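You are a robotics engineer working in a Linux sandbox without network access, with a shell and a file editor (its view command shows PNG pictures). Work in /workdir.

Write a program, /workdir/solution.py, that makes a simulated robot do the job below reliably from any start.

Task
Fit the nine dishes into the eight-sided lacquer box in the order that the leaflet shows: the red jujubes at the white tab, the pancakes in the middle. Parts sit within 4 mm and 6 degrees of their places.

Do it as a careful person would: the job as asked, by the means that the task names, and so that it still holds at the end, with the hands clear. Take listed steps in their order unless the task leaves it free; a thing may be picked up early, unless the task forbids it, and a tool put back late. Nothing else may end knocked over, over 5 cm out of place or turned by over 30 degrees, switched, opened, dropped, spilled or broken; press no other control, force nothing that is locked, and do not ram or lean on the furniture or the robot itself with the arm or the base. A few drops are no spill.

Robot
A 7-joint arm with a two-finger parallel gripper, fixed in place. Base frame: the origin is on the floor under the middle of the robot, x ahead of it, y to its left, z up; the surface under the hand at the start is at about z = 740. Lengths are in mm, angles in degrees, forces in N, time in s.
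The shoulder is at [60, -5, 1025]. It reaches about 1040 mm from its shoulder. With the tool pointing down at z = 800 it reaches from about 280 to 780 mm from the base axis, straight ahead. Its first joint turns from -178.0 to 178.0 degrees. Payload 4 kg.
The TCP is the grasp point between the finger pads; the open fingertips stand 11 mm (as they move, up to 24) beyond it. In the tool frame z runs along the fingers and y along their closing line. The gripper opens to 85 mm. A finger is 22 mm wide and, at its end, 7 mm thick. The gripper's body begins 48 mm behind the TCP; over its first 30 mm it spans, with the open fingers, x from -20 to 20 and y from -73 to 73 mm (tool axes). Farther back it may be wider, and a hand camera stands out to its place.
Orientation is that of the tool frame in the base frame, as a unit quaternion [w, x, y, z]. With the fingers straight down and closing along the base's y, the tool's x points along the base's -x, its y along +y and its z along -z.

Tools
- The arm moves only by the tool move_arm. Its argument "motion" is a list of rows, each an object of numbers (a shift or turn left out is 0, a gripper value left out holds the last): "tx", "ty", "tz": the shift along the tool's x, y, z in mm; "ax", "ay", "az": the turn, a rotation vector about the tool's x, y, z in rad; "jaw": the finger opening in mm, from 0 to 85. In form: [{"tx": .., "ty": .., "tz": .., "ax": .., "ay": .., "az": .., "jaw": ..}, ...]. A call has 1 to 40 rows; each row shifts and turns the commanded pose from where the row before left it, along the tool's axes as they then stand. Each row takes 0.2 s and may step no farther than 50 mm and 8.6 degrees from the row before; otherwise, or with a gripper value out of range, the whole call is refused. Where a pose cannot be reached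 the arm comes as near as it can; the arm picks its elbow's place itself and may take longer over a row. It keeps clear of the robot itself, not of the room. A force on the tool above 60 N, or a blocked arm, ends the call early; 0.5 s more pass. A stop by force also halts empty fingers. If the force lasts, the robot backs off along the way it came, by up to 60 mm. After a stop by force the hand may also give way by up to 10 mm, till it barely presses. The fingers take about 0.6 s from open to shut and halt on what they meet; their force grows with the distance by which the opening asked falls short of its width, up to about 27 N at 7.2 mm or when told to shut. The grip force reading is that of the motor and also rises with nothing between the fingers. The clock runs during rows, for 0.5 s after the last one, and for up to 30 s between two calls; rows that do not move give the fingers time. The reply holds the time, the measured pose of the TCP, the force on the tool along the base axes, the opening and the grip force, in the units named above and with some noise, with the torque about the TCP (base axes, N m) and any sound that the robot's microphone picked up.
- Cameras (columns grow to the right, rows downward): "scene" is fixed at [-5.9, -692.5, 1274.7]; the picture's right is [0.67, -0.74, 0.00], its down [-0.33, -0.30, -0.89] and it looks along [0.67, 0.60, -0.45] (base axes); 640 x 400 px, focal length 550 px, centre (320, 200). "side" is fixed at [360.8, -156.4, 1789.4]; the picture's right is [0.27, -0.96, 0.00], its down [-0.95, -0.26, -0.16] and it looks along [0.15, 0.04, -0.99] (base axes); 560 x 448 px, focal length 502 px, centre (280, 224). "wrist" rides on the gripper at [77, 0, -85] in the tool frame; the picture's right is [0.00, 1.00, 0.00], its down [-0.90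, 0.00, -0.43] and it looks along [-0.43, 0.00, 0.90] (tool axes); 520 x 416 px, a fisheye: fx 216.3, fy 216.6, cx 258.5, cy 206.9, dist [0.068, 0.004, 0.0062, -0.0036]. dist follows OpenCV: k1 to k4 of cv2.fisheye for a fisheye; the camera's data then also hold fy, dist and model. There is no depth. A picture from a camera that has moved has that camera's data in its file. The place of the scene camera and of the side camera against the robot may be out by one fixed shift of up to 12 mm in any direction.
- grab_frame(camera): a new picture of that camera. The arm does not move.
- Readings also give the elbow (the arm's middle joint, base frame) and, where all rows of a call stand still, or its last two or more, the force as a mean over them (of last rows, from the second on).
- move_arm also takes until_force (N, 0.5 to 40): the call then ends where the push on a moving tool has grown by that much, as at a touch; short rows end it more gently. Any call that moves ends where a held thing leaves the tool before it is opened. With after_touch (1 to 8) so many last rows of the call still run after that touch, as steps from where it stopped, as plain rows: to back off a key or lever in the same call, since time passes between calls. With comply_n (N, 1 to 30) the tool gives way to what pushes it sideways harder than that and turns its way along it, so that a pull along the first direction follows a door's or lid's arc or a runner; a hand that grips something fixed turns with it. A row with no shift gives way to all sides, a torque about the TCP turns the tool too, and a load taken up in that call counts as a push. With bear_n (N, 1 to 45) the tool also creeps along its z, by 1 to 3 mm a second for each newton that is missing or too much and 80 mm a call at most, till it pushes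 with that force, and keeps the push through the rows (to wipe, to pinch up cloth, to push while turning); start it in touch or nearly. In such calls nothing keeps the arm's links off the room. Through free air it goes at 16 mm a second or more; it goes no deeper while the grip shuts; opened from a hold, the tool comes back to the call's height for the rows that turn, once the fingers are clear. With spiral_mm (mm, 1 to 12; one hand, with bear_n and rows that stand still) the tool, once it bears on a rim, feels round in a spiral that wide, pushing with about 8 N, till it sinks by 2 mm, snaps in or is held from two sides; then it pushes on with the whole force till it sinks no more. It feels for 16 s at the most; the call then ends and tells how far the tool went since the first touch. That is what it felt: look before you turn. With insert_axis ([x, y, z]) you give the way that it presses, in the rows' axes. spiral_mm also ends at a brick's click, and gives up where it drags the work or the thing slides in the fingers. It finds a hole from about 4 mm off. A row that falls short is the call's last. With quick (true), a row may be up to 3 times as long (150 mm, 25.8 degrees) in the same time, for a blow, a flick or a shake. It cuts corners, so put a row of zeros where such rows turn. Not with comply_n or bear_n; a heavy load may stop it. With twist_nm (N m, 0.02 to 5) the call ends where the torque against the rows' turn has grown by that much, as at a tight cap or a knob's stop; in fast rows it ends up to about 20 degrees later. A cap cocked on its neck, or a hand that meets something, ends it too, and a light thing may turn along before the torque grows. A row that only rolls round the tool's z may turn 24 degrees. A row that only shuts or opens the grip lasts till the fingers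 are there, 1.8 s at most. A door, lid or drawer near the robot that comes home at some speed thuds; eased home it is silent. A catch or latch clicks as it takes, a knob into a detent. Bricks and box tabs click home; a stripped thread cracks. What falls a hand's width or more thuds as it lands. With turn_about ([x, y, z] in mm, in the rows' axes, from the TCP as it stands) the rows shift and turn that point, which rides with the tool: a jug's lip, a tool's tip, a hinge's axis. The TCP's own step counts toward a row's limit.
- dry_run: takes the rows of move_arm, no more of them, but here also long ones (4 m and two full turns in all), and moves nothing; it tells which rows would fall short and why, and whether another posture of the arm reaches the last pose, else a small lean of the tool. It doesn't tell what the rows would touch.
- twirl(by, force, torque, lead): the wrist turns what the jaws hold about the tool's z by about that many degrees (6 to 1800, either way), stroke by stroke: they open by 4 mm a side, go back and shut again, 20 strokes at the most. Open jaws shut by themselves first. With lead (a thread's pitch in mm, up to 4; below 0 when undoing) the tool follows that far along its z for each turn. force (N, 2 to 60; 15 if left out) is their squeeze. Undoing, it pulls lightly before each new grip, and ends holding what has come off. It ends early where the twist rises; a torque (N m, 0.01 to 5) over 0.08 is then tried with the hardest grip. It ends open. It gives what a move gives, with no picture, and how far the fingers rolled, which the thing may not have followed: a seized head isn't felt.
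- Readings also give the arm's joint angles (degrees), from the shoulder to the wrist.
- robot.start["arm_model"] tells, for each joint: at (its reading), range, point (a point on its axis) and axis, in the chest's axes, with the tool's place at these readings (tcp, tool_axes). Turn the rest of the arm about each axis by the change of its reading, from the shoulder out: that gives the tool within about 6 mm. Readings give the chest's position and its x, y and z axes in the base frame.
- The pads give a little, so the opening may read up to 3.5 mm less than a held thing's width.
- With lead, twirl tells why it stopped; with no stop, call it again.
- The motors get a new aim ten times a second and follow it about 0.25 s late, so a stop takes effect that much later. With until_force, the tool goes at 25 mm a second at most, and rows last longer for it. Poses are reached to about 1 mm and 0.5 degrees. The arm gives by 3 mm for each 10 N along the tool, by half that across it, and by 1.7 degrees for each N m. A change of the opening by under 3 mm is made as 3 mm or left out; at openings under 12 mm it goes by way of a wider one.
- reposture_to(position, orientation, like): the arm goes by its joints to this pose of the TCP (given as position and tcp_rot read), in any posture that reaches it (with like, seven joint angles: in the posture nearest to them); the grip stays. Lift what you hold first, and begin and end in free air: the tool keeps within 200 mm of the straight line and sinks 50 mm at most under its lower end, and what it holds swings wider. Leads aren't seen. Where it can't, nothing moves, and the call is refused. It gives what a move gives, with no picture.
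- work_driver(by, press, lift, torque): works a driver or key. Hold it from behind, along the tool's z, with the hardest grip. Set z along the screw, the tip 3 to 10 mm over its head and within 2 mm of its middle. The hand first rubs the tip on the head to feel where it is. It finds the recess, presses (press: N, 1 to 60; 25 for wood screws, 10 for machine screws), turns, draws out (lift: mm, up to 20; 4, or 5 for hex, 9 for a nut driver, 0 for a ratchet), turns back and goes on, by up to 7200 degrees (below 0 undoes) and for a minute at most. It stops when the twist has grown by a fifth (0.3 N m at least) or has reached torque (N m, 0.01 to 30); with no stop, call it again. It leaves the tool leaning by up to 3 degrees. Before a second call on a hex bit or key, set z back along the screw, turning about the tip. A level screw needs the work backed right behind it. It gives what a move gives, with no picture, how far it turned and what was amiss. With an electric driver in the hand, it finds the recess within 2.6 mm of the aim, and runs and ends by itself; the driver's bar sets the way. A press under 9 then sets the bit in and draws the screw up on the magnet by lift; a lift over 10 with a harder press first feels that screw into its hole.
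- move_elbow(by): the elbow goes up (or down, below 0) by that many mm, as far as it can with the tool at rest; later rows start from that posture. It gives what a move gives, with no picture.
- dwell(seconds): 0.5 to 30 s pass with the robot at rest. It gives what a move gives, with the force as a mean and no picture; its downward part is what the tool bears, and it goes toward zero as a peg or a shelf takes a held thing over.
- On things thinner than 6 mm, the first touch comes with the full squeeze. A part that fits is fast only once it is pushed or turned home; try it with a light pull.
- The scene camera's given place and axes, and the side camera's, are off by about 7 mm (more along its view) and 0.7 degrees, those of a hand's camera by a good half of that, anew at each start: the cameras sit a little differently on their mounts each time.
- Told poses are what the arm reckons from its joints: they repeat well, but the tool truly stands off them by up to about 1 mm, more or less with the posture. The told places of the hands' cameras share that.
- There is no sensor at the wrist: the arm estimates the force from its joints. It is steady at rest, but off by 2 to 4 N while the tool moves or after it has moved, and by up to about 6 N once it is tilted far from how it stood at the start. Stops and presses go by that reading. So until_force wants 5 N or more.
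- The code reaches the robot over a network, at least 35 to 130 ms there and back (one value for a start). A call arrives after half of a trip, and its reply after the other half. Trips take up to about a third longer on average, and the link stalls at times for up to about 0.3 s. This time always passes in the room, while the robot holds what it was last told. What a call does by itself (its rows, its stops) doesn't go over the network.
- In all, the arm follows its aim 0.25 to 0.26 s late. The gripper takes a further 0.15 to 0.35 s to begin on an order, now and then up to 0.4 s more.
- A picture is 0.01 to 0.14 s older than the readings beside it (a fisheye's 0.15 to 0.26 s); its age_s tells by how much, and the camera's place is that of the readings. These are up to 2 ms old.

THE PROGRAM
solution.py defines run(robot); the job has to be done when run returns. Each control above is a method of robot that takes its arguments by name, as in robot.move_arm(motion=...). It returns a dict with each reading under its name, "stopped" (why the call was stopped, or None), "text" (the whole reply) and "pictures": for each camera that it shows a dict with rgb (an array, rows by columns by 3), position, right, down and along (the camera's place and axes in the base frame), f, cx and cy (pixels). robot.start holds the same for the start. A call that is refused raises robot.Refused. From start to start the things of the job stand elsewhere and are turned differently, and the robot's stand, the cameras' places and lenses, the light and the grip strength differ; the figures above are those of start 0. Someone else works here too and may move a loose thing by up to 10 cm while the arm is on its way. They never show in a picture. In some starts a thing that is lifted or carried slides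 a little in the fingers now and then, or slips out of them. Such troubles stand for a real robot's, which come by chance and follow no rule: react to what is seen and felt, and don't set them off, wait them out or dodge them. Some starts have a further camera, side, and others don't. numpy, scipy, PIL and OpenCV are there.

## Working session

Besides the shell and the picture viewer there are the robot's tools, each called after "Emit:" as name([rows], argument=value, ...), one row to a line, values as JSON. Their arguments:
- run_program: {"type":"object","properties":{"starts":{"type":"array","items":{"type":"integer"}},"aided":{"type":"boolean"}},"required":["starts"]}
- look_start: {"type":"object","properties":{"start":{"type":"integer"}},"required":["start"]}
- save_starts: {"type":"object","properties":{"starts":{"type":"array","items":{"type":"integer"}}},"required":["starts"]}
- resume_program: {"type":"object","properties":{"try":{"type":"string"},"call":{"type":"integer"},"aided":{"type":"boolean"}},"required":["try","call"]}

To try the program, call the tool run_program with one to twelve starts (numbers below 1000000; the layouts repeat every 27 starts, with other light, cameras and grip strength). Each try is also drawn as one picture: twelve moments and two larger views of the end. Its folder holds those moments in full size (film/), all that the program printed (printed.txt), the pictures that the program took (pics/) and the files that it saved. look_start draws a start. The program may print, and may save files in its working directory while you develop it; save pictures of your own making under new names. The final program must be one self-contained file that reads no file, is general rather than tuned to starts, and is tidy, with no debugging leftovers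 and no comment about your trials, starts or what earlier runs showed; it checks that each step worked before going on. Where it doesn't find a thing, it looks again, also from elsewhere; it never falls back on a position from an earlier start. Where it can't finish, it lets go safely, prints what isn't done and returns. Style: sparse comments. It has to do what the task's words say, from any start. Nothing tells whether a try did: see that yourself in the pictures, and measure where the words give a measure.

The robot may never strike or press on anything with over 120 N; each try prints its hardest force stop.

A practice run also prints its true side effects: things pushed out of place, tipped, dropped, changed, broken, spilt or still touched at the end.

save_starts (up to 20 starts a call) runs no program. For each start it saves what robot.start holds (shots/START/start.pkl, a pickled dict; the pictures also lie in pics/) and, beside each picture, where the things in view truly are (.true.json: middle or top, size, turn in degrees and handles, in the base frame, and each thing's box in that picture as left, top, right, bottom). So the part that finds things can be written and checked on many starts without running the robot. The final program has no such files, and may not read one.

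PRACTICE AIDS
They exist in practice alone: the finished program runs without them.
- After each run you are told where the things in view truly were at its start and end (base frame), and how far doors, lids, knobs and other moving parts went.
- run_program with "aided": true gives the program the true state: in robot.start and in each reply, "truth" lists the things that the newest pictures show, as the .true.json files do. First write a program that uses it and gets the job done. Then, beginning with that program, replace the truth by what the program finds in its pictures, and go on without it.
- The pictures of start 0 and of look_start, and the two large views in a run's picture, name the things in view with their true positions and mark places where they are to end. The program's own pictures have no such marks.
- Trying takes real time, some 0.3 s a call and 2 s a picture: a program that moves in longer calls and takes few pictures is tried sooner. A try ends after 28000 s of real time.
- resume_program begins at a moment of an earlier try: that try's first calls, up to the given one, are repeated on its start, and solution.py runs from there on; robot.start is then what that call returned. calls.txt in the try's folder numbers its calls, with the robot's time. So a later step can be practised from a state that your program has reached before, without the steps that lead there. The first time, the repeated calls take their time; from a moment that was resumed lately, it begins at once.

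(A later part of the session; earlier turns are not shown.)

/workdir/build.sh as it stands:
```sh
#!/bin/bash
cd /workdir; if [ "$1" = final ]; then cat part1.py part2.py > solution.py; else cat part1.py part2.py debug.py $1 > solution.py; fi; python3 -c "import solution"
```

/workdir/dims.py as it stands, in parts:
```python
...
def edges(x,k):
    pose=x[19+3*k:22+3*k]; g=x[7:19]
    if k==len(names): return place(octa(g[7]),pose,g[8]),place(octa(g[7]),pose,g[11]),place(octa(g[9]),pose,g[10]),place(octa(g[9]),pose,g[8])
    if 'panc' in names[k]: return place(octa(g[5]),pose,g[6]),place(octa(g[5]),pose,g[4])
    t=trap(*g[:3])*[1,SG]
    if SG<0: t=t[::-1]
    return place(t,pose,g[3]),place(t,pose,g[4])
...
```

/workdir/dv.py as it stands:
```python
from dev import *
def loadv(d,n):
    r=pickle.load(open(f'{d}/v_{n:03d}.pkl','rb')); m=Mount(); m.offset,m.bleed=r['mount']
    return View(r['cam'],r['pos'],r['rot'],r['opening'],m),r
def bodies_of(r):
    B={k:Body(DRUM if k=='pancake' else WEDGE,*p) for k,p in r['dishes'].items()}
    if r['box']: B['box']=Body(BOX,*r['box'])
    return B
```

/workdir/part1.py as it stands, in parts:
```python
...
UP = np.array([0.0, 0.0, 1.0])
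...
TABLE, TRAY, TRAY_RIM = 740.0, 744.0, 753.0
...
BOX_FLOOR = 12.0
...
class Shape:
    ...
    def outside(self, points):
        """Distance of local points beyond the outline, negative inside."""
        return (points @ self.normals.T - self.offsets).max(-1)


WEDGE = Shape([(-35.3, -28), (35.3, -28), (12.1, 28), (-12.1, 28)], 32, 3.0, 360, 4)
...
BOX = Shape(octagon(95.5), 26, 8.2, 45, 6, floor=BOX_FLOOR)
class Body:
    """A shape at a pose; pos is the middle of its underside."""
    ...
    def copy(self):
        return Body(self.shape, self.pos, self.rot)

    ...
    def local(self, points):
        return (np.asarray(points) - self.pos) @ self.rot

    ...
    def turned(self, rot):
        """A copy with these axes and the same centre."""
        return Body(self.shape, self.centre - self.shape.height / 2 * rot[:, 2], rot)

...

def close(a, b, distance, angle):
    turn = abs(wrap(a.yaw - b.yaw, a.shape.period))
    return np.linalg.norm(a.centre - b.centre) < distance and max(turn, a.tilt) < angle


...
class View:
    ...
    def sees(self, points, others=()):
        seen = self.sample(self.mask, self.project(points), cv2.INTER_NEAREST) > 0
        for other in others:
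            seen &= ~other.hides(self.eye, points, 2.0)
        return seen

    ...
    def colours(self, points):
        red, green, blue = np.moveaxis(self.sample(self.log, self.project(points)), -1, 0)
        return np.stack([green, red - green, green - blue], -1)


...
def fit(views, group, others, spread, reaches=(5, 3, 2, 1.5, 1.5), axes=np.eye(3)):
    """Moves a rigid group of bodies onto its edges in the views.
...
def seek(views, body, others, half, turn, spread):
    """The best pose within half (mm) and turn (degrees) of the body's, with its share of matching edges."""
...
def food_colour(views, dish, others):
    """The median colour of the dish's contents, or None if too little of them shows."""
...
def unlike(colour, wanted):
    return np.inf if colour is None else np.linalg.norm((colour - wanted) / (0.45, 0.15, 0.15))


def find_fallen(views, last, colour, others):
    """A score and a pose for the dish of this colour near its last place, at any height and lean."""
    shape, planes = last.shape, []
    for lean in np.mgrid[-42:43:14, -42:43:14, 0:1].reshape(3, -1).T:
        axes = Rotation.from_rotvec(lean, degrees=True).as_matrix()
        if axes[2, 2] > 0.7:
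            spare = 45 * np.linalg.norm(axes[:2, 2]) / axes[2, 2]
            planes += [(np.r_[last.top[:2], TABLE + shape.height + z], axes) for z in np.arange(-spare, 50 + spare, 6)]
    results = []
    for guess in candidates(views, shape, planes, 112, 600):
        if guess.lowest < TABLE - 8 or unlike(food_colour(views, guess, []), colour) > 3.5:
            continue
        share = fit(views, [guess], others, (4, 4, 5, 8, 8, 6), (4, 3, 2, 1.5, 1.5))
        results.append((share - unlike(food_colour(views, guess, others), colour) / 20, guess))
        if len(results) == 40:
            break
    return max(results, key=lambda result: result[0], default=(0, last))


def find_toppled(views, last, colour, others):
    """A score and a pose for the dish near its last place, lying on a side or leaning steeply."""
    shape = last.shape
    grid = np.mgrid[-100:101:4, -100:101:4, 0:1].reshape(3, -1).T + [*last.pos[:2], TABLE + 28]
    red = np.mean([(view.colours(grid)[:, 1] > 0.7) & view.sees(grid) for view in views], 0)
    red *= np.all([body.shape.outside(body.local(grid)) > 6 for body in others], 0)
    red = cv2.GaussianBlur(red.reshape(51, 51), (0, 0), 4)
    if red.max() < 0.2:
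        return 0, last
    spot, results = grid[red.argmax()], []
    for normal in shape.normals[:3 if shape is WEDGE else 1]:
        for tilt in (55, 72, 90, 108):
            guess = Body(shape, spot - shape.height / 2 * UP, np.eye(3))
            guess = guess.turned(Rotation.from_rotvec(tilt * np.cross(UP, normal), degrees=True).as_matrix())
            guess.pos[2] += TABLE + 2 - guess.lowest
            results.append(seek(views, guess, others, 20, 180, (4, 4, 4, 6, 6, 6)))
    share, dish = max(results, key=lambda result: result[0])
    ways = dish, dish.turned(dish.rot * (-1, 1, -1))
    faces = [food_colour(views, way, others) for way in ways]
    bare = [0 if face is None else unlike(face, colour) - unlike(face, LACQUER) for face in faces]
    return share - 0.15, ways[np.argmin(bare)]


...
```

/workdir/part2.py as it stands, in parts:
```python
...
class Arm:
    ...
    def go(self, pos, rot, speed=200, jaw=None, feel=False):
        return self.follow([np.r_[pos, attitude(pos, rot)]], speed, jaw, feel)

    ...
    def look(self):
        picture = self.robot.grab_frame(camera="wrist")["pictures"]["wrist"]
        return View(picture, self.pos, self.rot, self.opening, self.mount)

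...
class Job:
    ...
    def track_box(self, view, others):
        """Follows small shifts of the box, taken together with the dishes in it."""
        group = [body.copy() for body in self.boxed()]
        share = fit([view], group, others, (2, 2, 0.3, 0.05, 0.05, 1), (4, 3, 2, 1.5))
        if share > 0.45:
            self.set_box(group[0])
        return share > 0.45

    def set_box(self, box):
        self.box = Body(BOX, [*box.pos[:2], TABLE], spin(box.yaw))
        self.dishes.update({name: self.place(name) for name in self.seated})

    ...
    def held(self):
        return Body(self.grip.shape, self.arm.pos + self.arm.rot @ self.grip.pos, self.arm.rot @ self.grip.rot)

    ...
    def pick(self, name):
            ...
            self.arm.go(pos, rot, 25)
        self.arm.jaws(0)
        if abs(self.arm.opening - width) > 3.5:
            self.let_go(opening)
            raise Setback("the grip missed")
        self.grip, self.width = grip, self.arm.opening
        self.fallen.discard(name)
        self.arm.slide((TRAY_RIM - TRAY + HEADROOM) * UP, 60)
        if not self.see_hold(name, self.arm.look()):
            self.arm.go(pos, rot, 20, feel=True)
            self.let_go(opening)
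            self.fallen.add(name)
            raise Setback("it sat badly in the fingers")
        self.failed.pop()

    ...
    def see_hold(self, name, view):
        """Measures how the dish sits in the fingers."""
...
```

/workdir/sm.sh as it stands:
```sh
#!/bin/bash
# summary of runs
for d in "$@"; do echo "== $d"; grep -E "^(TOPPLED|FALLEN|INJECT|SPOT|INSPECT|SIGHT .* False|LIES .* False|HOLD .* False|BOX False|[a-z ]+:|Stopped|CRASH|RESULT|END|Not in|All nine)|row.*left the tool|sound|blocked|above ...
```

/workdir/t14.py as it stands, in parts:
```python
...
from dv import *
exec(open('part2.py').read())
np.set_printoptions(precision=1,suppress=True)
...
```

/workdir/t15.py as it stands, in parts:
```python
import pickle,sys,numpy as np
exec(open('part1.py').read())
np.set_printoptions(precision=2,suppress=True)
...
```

```bash
cd /workdir && python3 - <<'E'
s=open('part1.py').read()
old=s[s.index('def find_toppled('):s.index('    share, dish = max(results, key=lambda result: result[0])\n    ways')]
new='''def red_spots(views, last, others):
    """Up to six red spots near the last place, where a dish may show its outside; those in the box come last."""
    grid = np.mgrid[-100:101:4, -100:101:4, 0:1].reshape(3, -1).T + [*last.pos[:2], TABLE + 28]
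    red = np.mean([(view.colours(grid)[:, 1] > 0.7) & view.sees(grid) for view in views], 0)
    for body in others:
        red *= np.where(body.shape.outside(body.local(grid)) > 6, 1, 0.5 * (body.shape is BOX))
    red = cv2.GaussianBlur(red.reshape(51, 51), (0, 0), 4).ravel()
    red *= 1 - np.linalg.norm((grid - last.pos)[:, :2], axis=1) / 500
    for _ in range(6):
        if red.max() > 0.17:
            spot = grid[red.argmax()]
            red *= np.linalg.norm(grid - spot, axis=1) > 32
            yield spot


def find_toppled(views, last, colour, others):
    """A score and a pose for the dish near its last place, lying on a side or leaning steeply."""
    shape, results = last.shape, [(0, last)]
    for spot in red_spots(views, last, others):
        boxed = any(body.shape is BOX and BOX.outside(body.local(spot)) < 0 for body in others)
        for normal, tilt in product(shape.normals[:3 if shape is WEDGE else 1], (55, 72, 90, 108)):
            guess = Body(shape, spot - shape.height / 2 * UP, np.eye(3))
            guess = guess.turned(Rotation.from_rotvec(tilt * np.cross(UP, normal), degrees=True).as_matrix())
            guess.pos[2] += TABLE + (BOX_FLOOR if boxed else 2) - guess.lowest
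            share, dish = seek(views, guess, others, 20, 180, (4, 4, 4, 6, 6, 6))
            if not overlaps(dish, others):
                results.append((share, dish))
        if max(share for share, _ in results) > 0.7:
            break
'''
s=s.replace(old,new)
s=s.replace('''        results.append((share - unlike(food_colour(views, guess, others), colour) / 20, guess))
''','''        if not overlaps(guess, others):
            results.append((share - unlike(food_colour(views, guess, others), colour) / 20, guess))
''')
s=s.replace('''def close(a, b, distance, angle):''','''def overlaps(dish, others):
    return any(np.linalg.norm(dish.centre - other.centre) < 28 for other in others if other.shape is not BOX)


def close(a, b, distance, angle):''')
open('part1.py','w').write(s)
s=open('part2.py').read()
old=s[s.index('        """Follows small shifts of the box'):s.index('        return share > 0.45')]
new='''        """Follows small shifts of the box: with the dishes in it, then for its turn by its own edges."""
        box, *dishes = [body.copy() for body in self.boxed()]
        share = fit([view], [box, *dishes], others, (2, 2, 0.3, 0.05, 0.05, 1), (4, 3, 2, 1.5))
        if share > 0.45:
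            fit([view], [box], dishes + others, (0.2, 0.2, 0.1, 0.05, 0.05, 1), (2, 1.5, 1.5))
            self.set_box(box)
'''
s=s.replace(old,new)
open('part2.py','w').write(s)
E
cat > t19.py <<'E'
import time,sys,re,glob
from dv import *
np.set_printoptions(precision=1,suppress=True)
jobs=[]
for f in sorted(glob.glob('runs/*/printed.txt')):
    for m in re.finditer(r'^(FALLEN) ([a-z ]+) (\d+) \d+ s (\S+) .*true \((\[.*?\]), (\S+), (\d+)\)',open(f).read(),re.M):
        jobs.append((f[:-12],m.group(2),int(m.group(3)),float(m.group(4)),eval(m.group(5)),int(m.group(7))))
print(len(jobs))
def one(j):
    d,name,n0,sc,c,t=j
    try:
        V=[]
        for n in range(n0,n0+4): v,r=loadv(d,n); V.append(v)
    except Exception as e: return None
    B=bodies_of(r); last=B.pop(name); others=list(B.values()); col=r['colours'][name]
    s1,b1=find_fallen(V,last,col,others); t0=time.time()
    s2,b2=find_toppled(V,last,col,others) if s1<0.6 else (0,last)
    return f"{d[5:]} {name} {n0} tilt {t} was {sc:.2f} | fallen {s1:.2f} e{np.linalg.norm(b1.centre-c):.0f} | toppled {s2:.2f} e{np.linalg.norm(b2.centre-c):.0f} t{b2.tilt:.0f} {time.time()-t0:.0f}s"
sel=[j for j in jobs if (j[3]<0.62 or j[5]>40) and not (j[0].endswith('026_start133') and j[2]>110)]
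print(len(sel))
from multiprocessing import Pool
import os
cv2.setNumThreads(1)
with Pool(os.cpu_count()) as p:
    for o in p.imap(one,sel): print(o,flush=True)
E
nproc; OMP_NUM_THREADS=1 timeout 560 python3 t19.py
```

```text
2
201
8
014_start20 ginkgo nut 1 tilt 90 was 0.00 | fallen 0.00 e66 | toppled 0.64 e2 t90 10s
018_start17 sesame sweet 52 tilt 90 was 0.00 | fallen 0.00 e37 | toppled 0.76 e1 t91 10s
022_start110 chestnut 30 tilt 51 was 0.77 | fallen 0.77 e1 | toppled 0.00 e70 t0 0s
024_start116 persimmon 123 tilt 16 was 0.59 | fallen 0.59 e3 | toppled 0.32 e60 t108 37s
026_start130 pine nut 51 tilt 78 was 0.46 | fallen 0.19 e71 | toppled 0.70 e1 t78 10s
026_start133 walnut 95 tilt 90 was 0.48 | fallen 0.00 e66 | toppled 0.47 e2 t92 56s
026_start133 walnut 101 tilt 90 was 0.44 | fallen 0.10 e119 | toppled 0.53 e0 t92 51s
026_start133 walnut 107 tilt 90 was 0.48 | fallen -0.02 e171 | toppled 0.48 e0 t94 50s
```

```bash
cd /workdir && python3 mkres.py runs/026_start133 95 walnut && cat stop1.py && ./build.sh res.py && grep -c . solution.py
```

```text
resume at call 280

_h = Job.handle
def _handle(self, name):
    n = len(self.seated); _h(self, name)
    if len(self.seated) > n: raise RuntimeError('enough')
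Job.handle = _handle
1093
```

Emit:
resume_program(try="026_start133", call=280, aided=true)

```text
start 133: the program ran to its end; ended at 1043 s after 268 calls; force stops 0; side effects: none; picture: runs/027_start133/film.png
truly, at the start (base frame, mm): eight-sided lacquer box middle [602.0, -1.0, 753.0], turned -97.0 degrees; jujube dish middle [653.0, -201.0, 760.0], turned -165.0 degrees; chestnut dish middle [668.0, 197.0, 760.0], turned -125.0 degrees; sesame sweet dish middle [532.0, 197.0, 760.0], turned -10.0 degrees; pine nut dish middle [494.0, -216.0, 760.0], turned 75.0 degrees; ginkgo nut dish middle [668.0, 313.0, 760.0], turned -70.0 degrees; persimmon dish middle [510.0, -385.0, 760.0], turned -95.0 degrees; walnut dish middle [679.0, -309.0, 760.0], turned -78.0 degrees; rice puff dish middle [532.0, 313.0, 760.0], turned 80.0 degrees; pancake dish middle [582.0, -293.0, 767.0], turned -75.0 degrees; grey feast tray middle [582.0, -293.0, 746.0], turned -85.0 degrees
truly, at the end (base frame, mm): eight-sided lacquer box middle [602.0, 0.0, 753.0], turned -97.0 degrees; jujube dish middle [552.0, 4.0, 768.0], turned -96.0 degrees; chestnut dish middle [564.0, -39.0, 768.0], turned -52.0 degrees; sesame sweet dish middle [604.0, -60.0, 768.0], turned -7.0 degrees; pine nut dish middle [646.0, -47.0, 768.0], turned 38.0 degrees; ginkgo nut dish middle [669.0, -9.0, 768.0], turned 83.0 degrees; persimmon dish middle [658.0, 34.0, 768.0], turned 128.0 degrees; walnut dish middle [618.0, 58.0, 768.0], turned 173.0 degrees; rice puff dish middle [574.0, 45.0, 768.0], turned -142.0 degrees; pancake dish middle [610.0, -1.0, 775.0], turned -52.0 degrees; cream feast tray middle [600.0, 255.0, 746.0], turned -90.0 degrees; platter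 leaflet middle [870.0, 44.0, 873.0], turned -92.0 degrees; grey feast tray middle [582.0, -293.0, 746.0], turned -85.0 degrees
5 -0.1] -0.1 tilt 0.0
     col [5.02, 0.29, 1.07]
LIES chestnut True
INSPECT 9
   mv t1040 [556.1  62.  920.    7.1   0.   -0.1] err[ 0.2 -0.2  0.4  0.   0.   0. ] F[ 0.7 -0.8  1.6] w85.1 j[ 0 87  0]  
All nine dishes are in the box.
   mv t1042 [555.3  -1.2 916.   -0.1   0.   -0. ] err[-0.3 -0.8 -0.4  0.1 -0.1  0. ] F[-0.3 -0.5  2.1] w85.1 j[ 2 88  2]  
   look 99
   mv t1043 [555.   -2.  916.6   0.   -0.1  -0. ] err[ 0.2  0.3  0.3  0.1 -0.1 -0. ] F[-0.3 -0.8  1.8] w85.1 j[ 2 88  2]  
RESULT OK [2.3 1.  0. ] [2.3 1.8 1.3 0.5 1.  2.1 1.  0.6 0.1]
END 1043.1 99
                                                                                                                                                                                                                                                                                                                                                                                                                                                                                                                                                                                                                                                                                                                                                                                                                                                                                                                                                                                                                                                                                                                                                                                                                                                                                                                                                                                                                                                                                                                                                                                                                                                                                                                                                                         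                                                                                                                                                                                                                                  .
```

```bash
cd /workdir && N=60 ./sm.sh runs/027_start133
```

```text
== runs/027_start133
FALLEN walnut 1 11 s 0.00 [617.6  57.2 828.5] y173 t0 true ([580.0, 48.0, 775.0], 60.0, 90)
TOPPLED walnut 1 55 s 0.45 [580.2  48.  777.2] y131 t91 true ([580.0, 48.0, 775.0], 60.0, 90)
HOLD walnut False [-0. 16. 41.] 0.0 at [594.6  40.7 816.6] y130.4 t89.2
walnut: it sat badly in the fingers
FALLEN walnut 9 8 s 0.00 [580.9  48.9 816.8] y130 t89 true ([580.0, 48.0, 775.0], 61.0, 90)
TOPPLED walnut 9 53 s 0.50 [580.1  47.2 775. ] y128 t91 true ([580.0, 48.0, 775.0], 61.0, 90)
SIGHT walnut False [593.9  39.1 775.3] y127.7 t91.2
walnut: it could not be measured
FALLEN walnut 15 8 s 0.00 [580.1  47.2 775. ] y128 t91 true ([580.0, 48.0, 775.0], 61.0, 90)
TOPPLED walnut 15 47 s 0.51 [580.1  47.5 774.7] y127 t91 true ([580.0, 48.0, 775.0], 61.0, 90)
SIGHT walnut False [593.8  39.2 774.9] y127.2 t90.8
walnut: it could not be measured
FALLEN walnut 21 8 s 0.00 [580.1  47.5 774.7] y127 t91 true ([580.0, 48.0, 775.0], 61.0, 90)
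TOPPLED walnut 21 52 s 0.45 [579.7  48.1 773.1] y129 t93 true ([580.0, 48.0, 775.0], 61.0, 90)
SIGHT walnut False [593.5  40.1 773.9] y128.9 t93.0
walnut: it could not be measured
FALLEN walnut 27 6 s 0.00 [579.7  48.1 773.1] y129 t93 true ([580.0, 48.0, 775.0], 61.0, 90)
TOPPLED walnut 27 44 s 0.51 [580.2  47.4 774.7] y128 t91 true ([580.0, 48.0, 775.0], 61.0, 90)
HOLD walnut False [  0.  -16.   41.3] 0.0 at [598.   43.5 817. ] y133.7 t89.1
walnut: it sat badly in the fingers
FALLEN walnut 35 8 s 0.00 [583.7  50.6 817.2] y134 t89 true ([582.0, 47.0, 774.0], 62.0, 90)
TOPPLED walnut 35 45 s 0.49 [581.4  46.8 777. ] y129 t88 true ([582.0, 47.0, 774.0], 62.0, 90)
HOLD walnut False [-6.6 16.  41. ] 0.0 at [595.8  38.8 814. ] y129.3 t88.9
walnut: it sat badly in the fingers
FALLEN walnut 43 8 s 0.01 [550.1  47.3 754.1] y86 t13 true ([583.0, 46.0, 774.0], 62.0, 90)
TOPPLED walnut 43 52 s 0.46 [582.9  45.8 774.4] y128 t91 true ([583.0, 46.0, 774.0], 62.0, 90)
HOLD walnut False [ 6.6 16.  41.1] 0.0 at [598.7  39.9 813.8] y128.6 t90.4
walnut: it sat badly in the fingers
FALLEN walnut 51 10 s 0.00 [584.7  47.6 813.7] y129 t90 true ([584.0, 46.0, 774.0], 61.0, 90)
TOPPLED walnut 51 59 s 0.48 [583.7  45.6 777. ] y128 t88 true ([584.0, 46.0, 774.0], 61.0, 90)
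   mv t829 [ 587.8   49.5  854.7 -118.8  -12.8    8.3] err[-0.7 -0.4 -0.6  0.   0.   0. ] F[ 0.5 -0.8  1.1] w0.0 j[  34   73 -117]  stopped in row 5: the held thing left 
walnut: it slipped out
FALLEN walnut 59 10 s -0.05 [551.2  50.7 755.7] y88 t27 true ([585.0, 46.0, 774.0], 61.0, 90)
TOPPLED walnut 59 59 s 0.49 [584.1  44.9 776.5] y128 t88 true ([585.0, 46.0, 774.0], 61.0, 90)
SPOT [390.6 139.  760.6] y-77.3 t38.0
FALLEN walnut 67 7 s 0.92 [386.2 142.  756.6] y-75 t2 true ([386.0, 142.0, 756.0], -75.0, 0)
   mv t930 [618.7  57.5 835.3  -7.   -0.   -0.3] err[-151.8   84.1  -18.    81.5    0.1    0.2] F[ 0.2 -0.7  1.9] w0.4 j[-12 107  45]  stopped in row 5: the held thing le
walnut: it slipped out
FALLEN walnut 75 6 s 0.85 [423.2 146.4 756.6] y-87 t0 true ([423.0, 146.0, 756.0], -87.0, 0)
LIES pancake False
INSPECT 9
All nine dishes are in the box.
RESULT OK [2.3 1.  0. ] [2.3 1.8 1.3 0.5 1.  2.1 1.  0.6 0.1]
END 1043.1 99
```

```bash
cd /workdir && grep -n -B7 "SIGHT walnut" runs/027_start133/printed.txt | grep -E "seek|fit|SIGHT" | cut -c1-120 | head -50; grep -n -B32 -A6 "LIES pancake False" runs/027_start133/printed.txt | cut -c1-150
```

```text
16-     seek 0.71 d [-1.2 -1.3  0.6] -0.2 tilt 88.9
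17-     fit 0.72 [593.9  41.2 779.1] y130.4 t88.9
18-     fit 0.69 [594.1  41.2 779.2] y130.3 t89.0
19-     fit 0.70 [594.2  41.5 779.1] y130.3 t88.9
20:SIGHT walnut True [594.2  41.5 779.1] y130.3 t88.9
51-     seek 0.61 d [-4.7 -5.4  0.1] 1.2 tilt 89.0
52-     fit 0.76 [595.4  42.1 781.7] y129.0 t89.0
53-     fit 0.31 [595.5  42.1 781.7] y129.0 t89.0
54:SIGHT walnut False [593.9  39.1 775.3] y127.7 t91.2
71-     seek 0.56 d [-4.5 -5.5  0.1] 1.2 tilt 89.3
72-     fit 0.72 [595.4  42.3 781.2] y128.4 t89.3
73-     fit 0.29 [595.4  42.2 781.1] y128.4 t89.3
74:SIGHT walnut False [593.8  39.2 774.9] y127.2 t90.8
91-     seek 0.49 d [-4.3 -5.1 -0.9] -3.2 tilt 89.3
92:SIGHT walnut False [593.5  40.1 773.9] y128.9 t93.0
109-     seek 0.54 d [-2.  -7.3 -0.5] 5.4 tilt 88.9
110-     fit 0.62 [597.4  44.2 779.6] y133.4 t88.9
111-     fit 0.44 [597.4  44.2 779.6] y133.4 t88.9
112-     fit 0.44 [597.5  44.2 779.6] y133.4 t88.9
113:SIGHT walnut True [597.5  44.2 779.6] y133.4 t88.9
143-     seek 0.78 d [-1.3 -0.  -0.5] 0.0 tilt 89.1
144-     fit 0.60 [595.9  38.9 777.4] y128.9 t89.1
145-     fit 0.98 [596.   38.7 777.6] y129.0 t89.2
146-     fit 0.98 [596.   38.6 777.5] y129.1 t89.1
147:SIGHT walnut True [596.   38.6 777.5] y129.1 t89.1
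177-     seek 0.75 d [-1.3 -2.7 -0.2] 0.6 tilt 90.6
178-     fit 0.67 [598.   39.8 777. ] y128.4 t90.6
179-     fit 0.82 [598.   39.8 777. ] y128.4 t90.6
180-     fit 0.82 [597.9  39.8 777. ] y128.4 t90.6
181:SIGHT walnut True [597.9  39.8 777. ] y128.4 t90.6
211-     seek 0.78 d [ 0.1 -0.5 -0.1] -0.4 tilt 88.6
212-     fit 0.71 [597.9  38.2 776.6] y127.9 t88.6
213-     fit 0.88 [598.2  38.4 776.7] y128.1 t88.6
214-     fit 0.86 [598.4  38.6 776.7] y128.4 t88.6
215:SIGHT walnut True [598.4  38.6 776.7] y128.4 t88.6
240-     seek 0.81 d [-1.9  0.7 -1.5] -4.6 tilt 92.3
241-     fit 0.79 [598.9  35.5 777.4] y123.3 t92.3
242-     fit 0.81 [598.9  35.3 777.3] y123.2 t92.4
243-     fit 0.79 [598.7  35.1 777.4] y123.2 t92.3
244:SIGHT walnut True [598.7  35.1 777.4] y123.2 t92.3
278-     seek 0.93 d [0.1 0.2 0.2] -0.3 tilt 0.3
279-     fit 0.93 [386.1 141.8 740.8] y-74.8 t0.3
280-     fit 0.92 [385.9 141.9 740.7] y-74.8 t0.3
281-     fit 0.91 [386.  142.  740.8] y-74.8 t0.0
282-     fit 0.93 [385.9 142.1 740.8] y-74.7 t0.0
283:SIGHT walnut True [385.9 142.1 740.8] y-74.7 t0.0
313-     seek 0.88 d [ 1.2  0.1 -1.1] -0.3 tilt 1.3
314-     fit 0.84 [423.2 145.  739.5] y-87.3 t1.4
315-     fit 0.93 [423.5 145.3 739.6] y-87.3 t1.2
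316-     fit 0.88 [423.4 145.8 739.8] y-87.2 t0.0
414-   look 93
415-     fit 0.86 [ 581.1 -292.5  744.7] y15.2 t0.2
416-   mv t1014 [ 581.4 -292.8  797.7  -29.8   -0.    -0. ] err[ 0.5  0.5  0.2 -0.2 -0.1  0. ] F[ 1.1 -1.9  2.8] w77.1 j[10 71  5] feel 
417-   mv t1015 [ 581.4 -292.8  797.7  -29.8   -0.    -0. ] err[-0.7 -0.1  0.1  0.3  0.2 -0.3] F[ 1.3 -0.9  2.5] w77.1 j[ 9 71  6]  
418-   jaws 0 59.3 23.3
419-   mv t1019 [ 581.1 -293.4  835.1  -29.5    0.2   -0.3] err[ 0.  -0.1 -0.4  0.1  0.1 -0.1] F[ 0.5 -0.5  0.3] w59.3 j[10 69  6]  
420-   look 94
421-     fit 0.97 [ 581.9 -293.4  781.1] y15.6 t0.4
422-HOLD pancake True [ 0.4 -0.1 53.6] 0.4 at [ 581.9 -293.4  781.1] y15.6 t0.4
423-CAN pancake True
424-   mv t1023 [609.6  -1.4 860.2  -6.8  -0.1  -0.4] err[ 0.2  0.3 -0.8 -0.   0.2  0.2] F[-0.1 -2.1  1.6] w59.3 j[ 4 80 -4]  
425-   look 95
426-     fit 0.73 [610.9  -0.9 806.5] y38.1 t0.1
427-HOLD pancake True [ 1.  -0.2 52.9] 0.1 at [610.9  -0.9 806.5] y38.1 t0.1
428-     fit 0.74 [610.5  -1.7 740. ] y-96.9 t0.0
429-     fit 0.89 [610.4  -1.7 740. ] y-96.8 t0.0
430-BOX True [610.4  -1.7 740. ] y-96.8 t0.0
431-   mv t1024 [609.4  -1.7 850.9  -6.8  -0.   -0.1] err[ 0.2  0.   0.4 -0.   0.1 -0.1] F[ 0.8 -1.   1.4] w59.3 j[ 4 81 -4] feel 
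432-   mv t1026 [609.4  -1.7 830.9  -6.8  -0.   -0.1] err[ 0.3 -0.9 -0.5 -0.  -0.2  0.4] F[-0.2 -0.7  0.3] w59.3 j[ 4 81 -4] feel 
433-   mv t1028 [609.4  -1.7 809.9  -6.8  -0.   -0.1] err[ 0.2  0.   1.3 -0.  -0.2 -0.4] F[ 0.3 -1.   2.1] w59.3 j[ 4 83 -4] feel 
434-   mv t1029 [609.4  -1.7 807.9  -6.8  -0.   -0.1] err[-0.1  0.3 -0.4 -0.   0.1 -0.2] F[-0.8 -0.3  1. ] w59.3 j[ 4 83 -4] feel 
435-   mv t1030 [609.4  -1.7 797.9  -6.8  -0.   -0.1] err[ 0.   0.1  8.2  0.1  0.3 -0.1] F[-1.  -0.5  2.8] w59.3 j[ 4 83 -3] feel stopped in row 5: th
436-   jaws 67 67.3 0.0
437-   mv t1033 [609.6  -1.4 856.   -6.8  -0.1   0.2] err[-1.   0.   0.2 -0.   0.   0. ] F[ 0.3 -1.8  0.6] w67.3 j[ 4 80 -4]  
438-   mv t1035 [608.6  -1.4 891.2  -6.8  -0.1   0.2] err[ 1.1  0.1 -0.1 -0.   0.   0. ] F[ 0.2 -0.8  2.3] w67.3 j[ 4 77 -4]  
439-   look 96
440-     fit 0.69 [610.7  -1.5 739.9] y-96.8 t0.0
441-     fit 0.97 [610.6  -1.5 739.9] y-96.8 t0.0
442-BOX True [610.6  -1.5 740. ] y-96.8 t0.0
443-     fit 0.47 [611.2  -1.1 751.9] y-96.5 t0.0
444-     seek 0.62 d [-1.7  0.4  0. ] -6.9 tilt 0.0
445-     col [5.33, 0.12, 0.15]
446:LIES pancake False
447-   mv t1036 [555.9 -64.4 900.   -7.4   0.   -0. ] err[-0.6 -0.1  0.1  0.1  0.1 -0. ] F[ 0.6 -1.9  2.8] w85.1 j[ 5 88  3]  
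448-   look 97
449-   mv t1038 [556.2  61.8 900.    7.1   0.   -0. ] err[-0.1  0.2 -0.2  0.   0.  -0.1] F[-1.  -1.3  1. ] w85.1 j[ 0 88  0]  
450-   look 98
451-     fit 0.66 [610.5  -1.7 739.7] y-96.8 t0.0
452-     fit 0.70 [610.4  -1.6 739.7] y-96.9 t0.0
```

```bash
cd /workdir && python3 - <<'E'
s=open('part2.py').read()
s=s.replace("        if not self.see_hold(name, self.arm.look()):\n            self.arm.go(pos, rot, 20, feel=True)","        if not self.see_hold(name, self.arm.look()) and self.held().tilt < 50:\n            self.arm.go(pos, rot, 20, feel=True)")
open('part2.py','w').write(s)
E
./build.sh "res.py stop1.py"; grep -n "tilt < 50" solution.py
```

```text
967:        if not self.see_hold(name, self.arm.look()) and self.held().tilt < 50:
```

Emit:
resume_program(try="026_start133", call=280, aided=true)

```text
start 133: the program ran to its end; ended at 531 s after 58 calls; force stops 0; side effects: none; picture: runs/028_start133/film.png
truly, at the start (base frame, mm): eight-sided lacquer box middle [602.0, -1.0, 753.0], turned -97.0 degrees; jujube dish middle [653.0, -201.0, 760.0], turned -165.0 degrees; chestnut dish middle [668.0, 197.0, 760.0], turned -125.0 degrees; sesame sweet dish middle [532.0, 197.0, 760.0], turned -10.0 degrees; pine nut dish middle [494.0, -216.0, 760.0], turned 75.0 degrees; ginkgo nut dish middle [668.0, 313.0, 760.0], turned -70.0 degrees; persimmon dish middle [510.0, -385.0, 760.0], turned -95.0 degrees; walnut dish middle [679.0, -309.0, 760.0], turned -78.0 degrees; rice puff dish middle [532.0, 313.0, 760.0], turned 80.0 degrees; pancake dish middle [582.0, -293.0, 767.0], turned -75.0 degrees; grey feast tray middle [582.0, -293.0, 746.0], turned -85.0 degrees
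truly, at the end (base frame, mm): eight-sided lacquer box middle [602.0, 0.0, 753.0], turned -97.0 degrees; jujube dish middle [552.0, 4.0, 768.0], turned -97.0 degrees; chestnut dish middle [564.0, -38.0, 768.0], turned -52.0 degrees; sesame sweet dish middle [604.0, -61.0, 768.0], turned -7.0 degrees; pine nut dish middle [646.0, -47.0, 768.0], turned 38.0 degrees; ginkgo nut dish middle [669.0, -9.0, 768.0], turned 83.0 degrees; persimmon dish middle [658.0, 34.0, 768.0], turned 128.0 degrees; walnut dish middle [618.0, 57.0, 768.0], turned 173.0 degrees; rice puff dish middle [532.0, 313.0, 760.0], turned 80.0 degrees; pancake dish middle [582.0, -293.0, 767.0], turned -75.0 degrees; cream feast tray middle [600.0, 255.0, 746.0], turned -90.0 degrees; platter leaflet middle [870.0, 44.0, 873.0], turned -92.0 degrees; grey feast tray middle [582.0, -293.0, 746.0], turned -85.0 degrees
(name)
    ~~~~~~~~~~~^^^^^^
  File "solution.py", line 1274, in _handle
    if len(self.seated) > n: raise RuntimeError('enough')
                             ^^^^^^^^^^^^^^^^^^^^^^^^^^^^
RuntimeError: enough

   mv t529 [555.4  -1.5 916.   -0.2   0.   -0. ] err[-0.4 -0.4  0.1  0.4  0.1 -0.1] F[ 0.4 -1.1  1.8] w85.1 j[-8 88 -3]  
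   look 19
   mv t530 [555.   -1.9 917.1   0.2   0.1  -0.1] err[ 0.2  0.   0.1 -0.   0.   0. ] F[-0.3 -0.8  1.1] w85.1 j[-8 88 -3]  
RESULT FAIL [293.5 138.    0. ] [  2.3   0.9   1.9   0.5   1.    2.1   1.  270.8 293.5]
END 530.5 19
                                                                                                                                                                                                                                                                                                                                                                                                                                                                                                                                                                                                                                                                                                                                                                                                                                                                                                                                                                                                                                                                                                                                                                                                                                                                                                                                                                                                                                                                                                                                                                                                                                                                                                                                                                                                                                                                                                                                                                                                           .
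```

```bash
cd /workdir && ./build.sh inject.py
```

```text
(no output)
```

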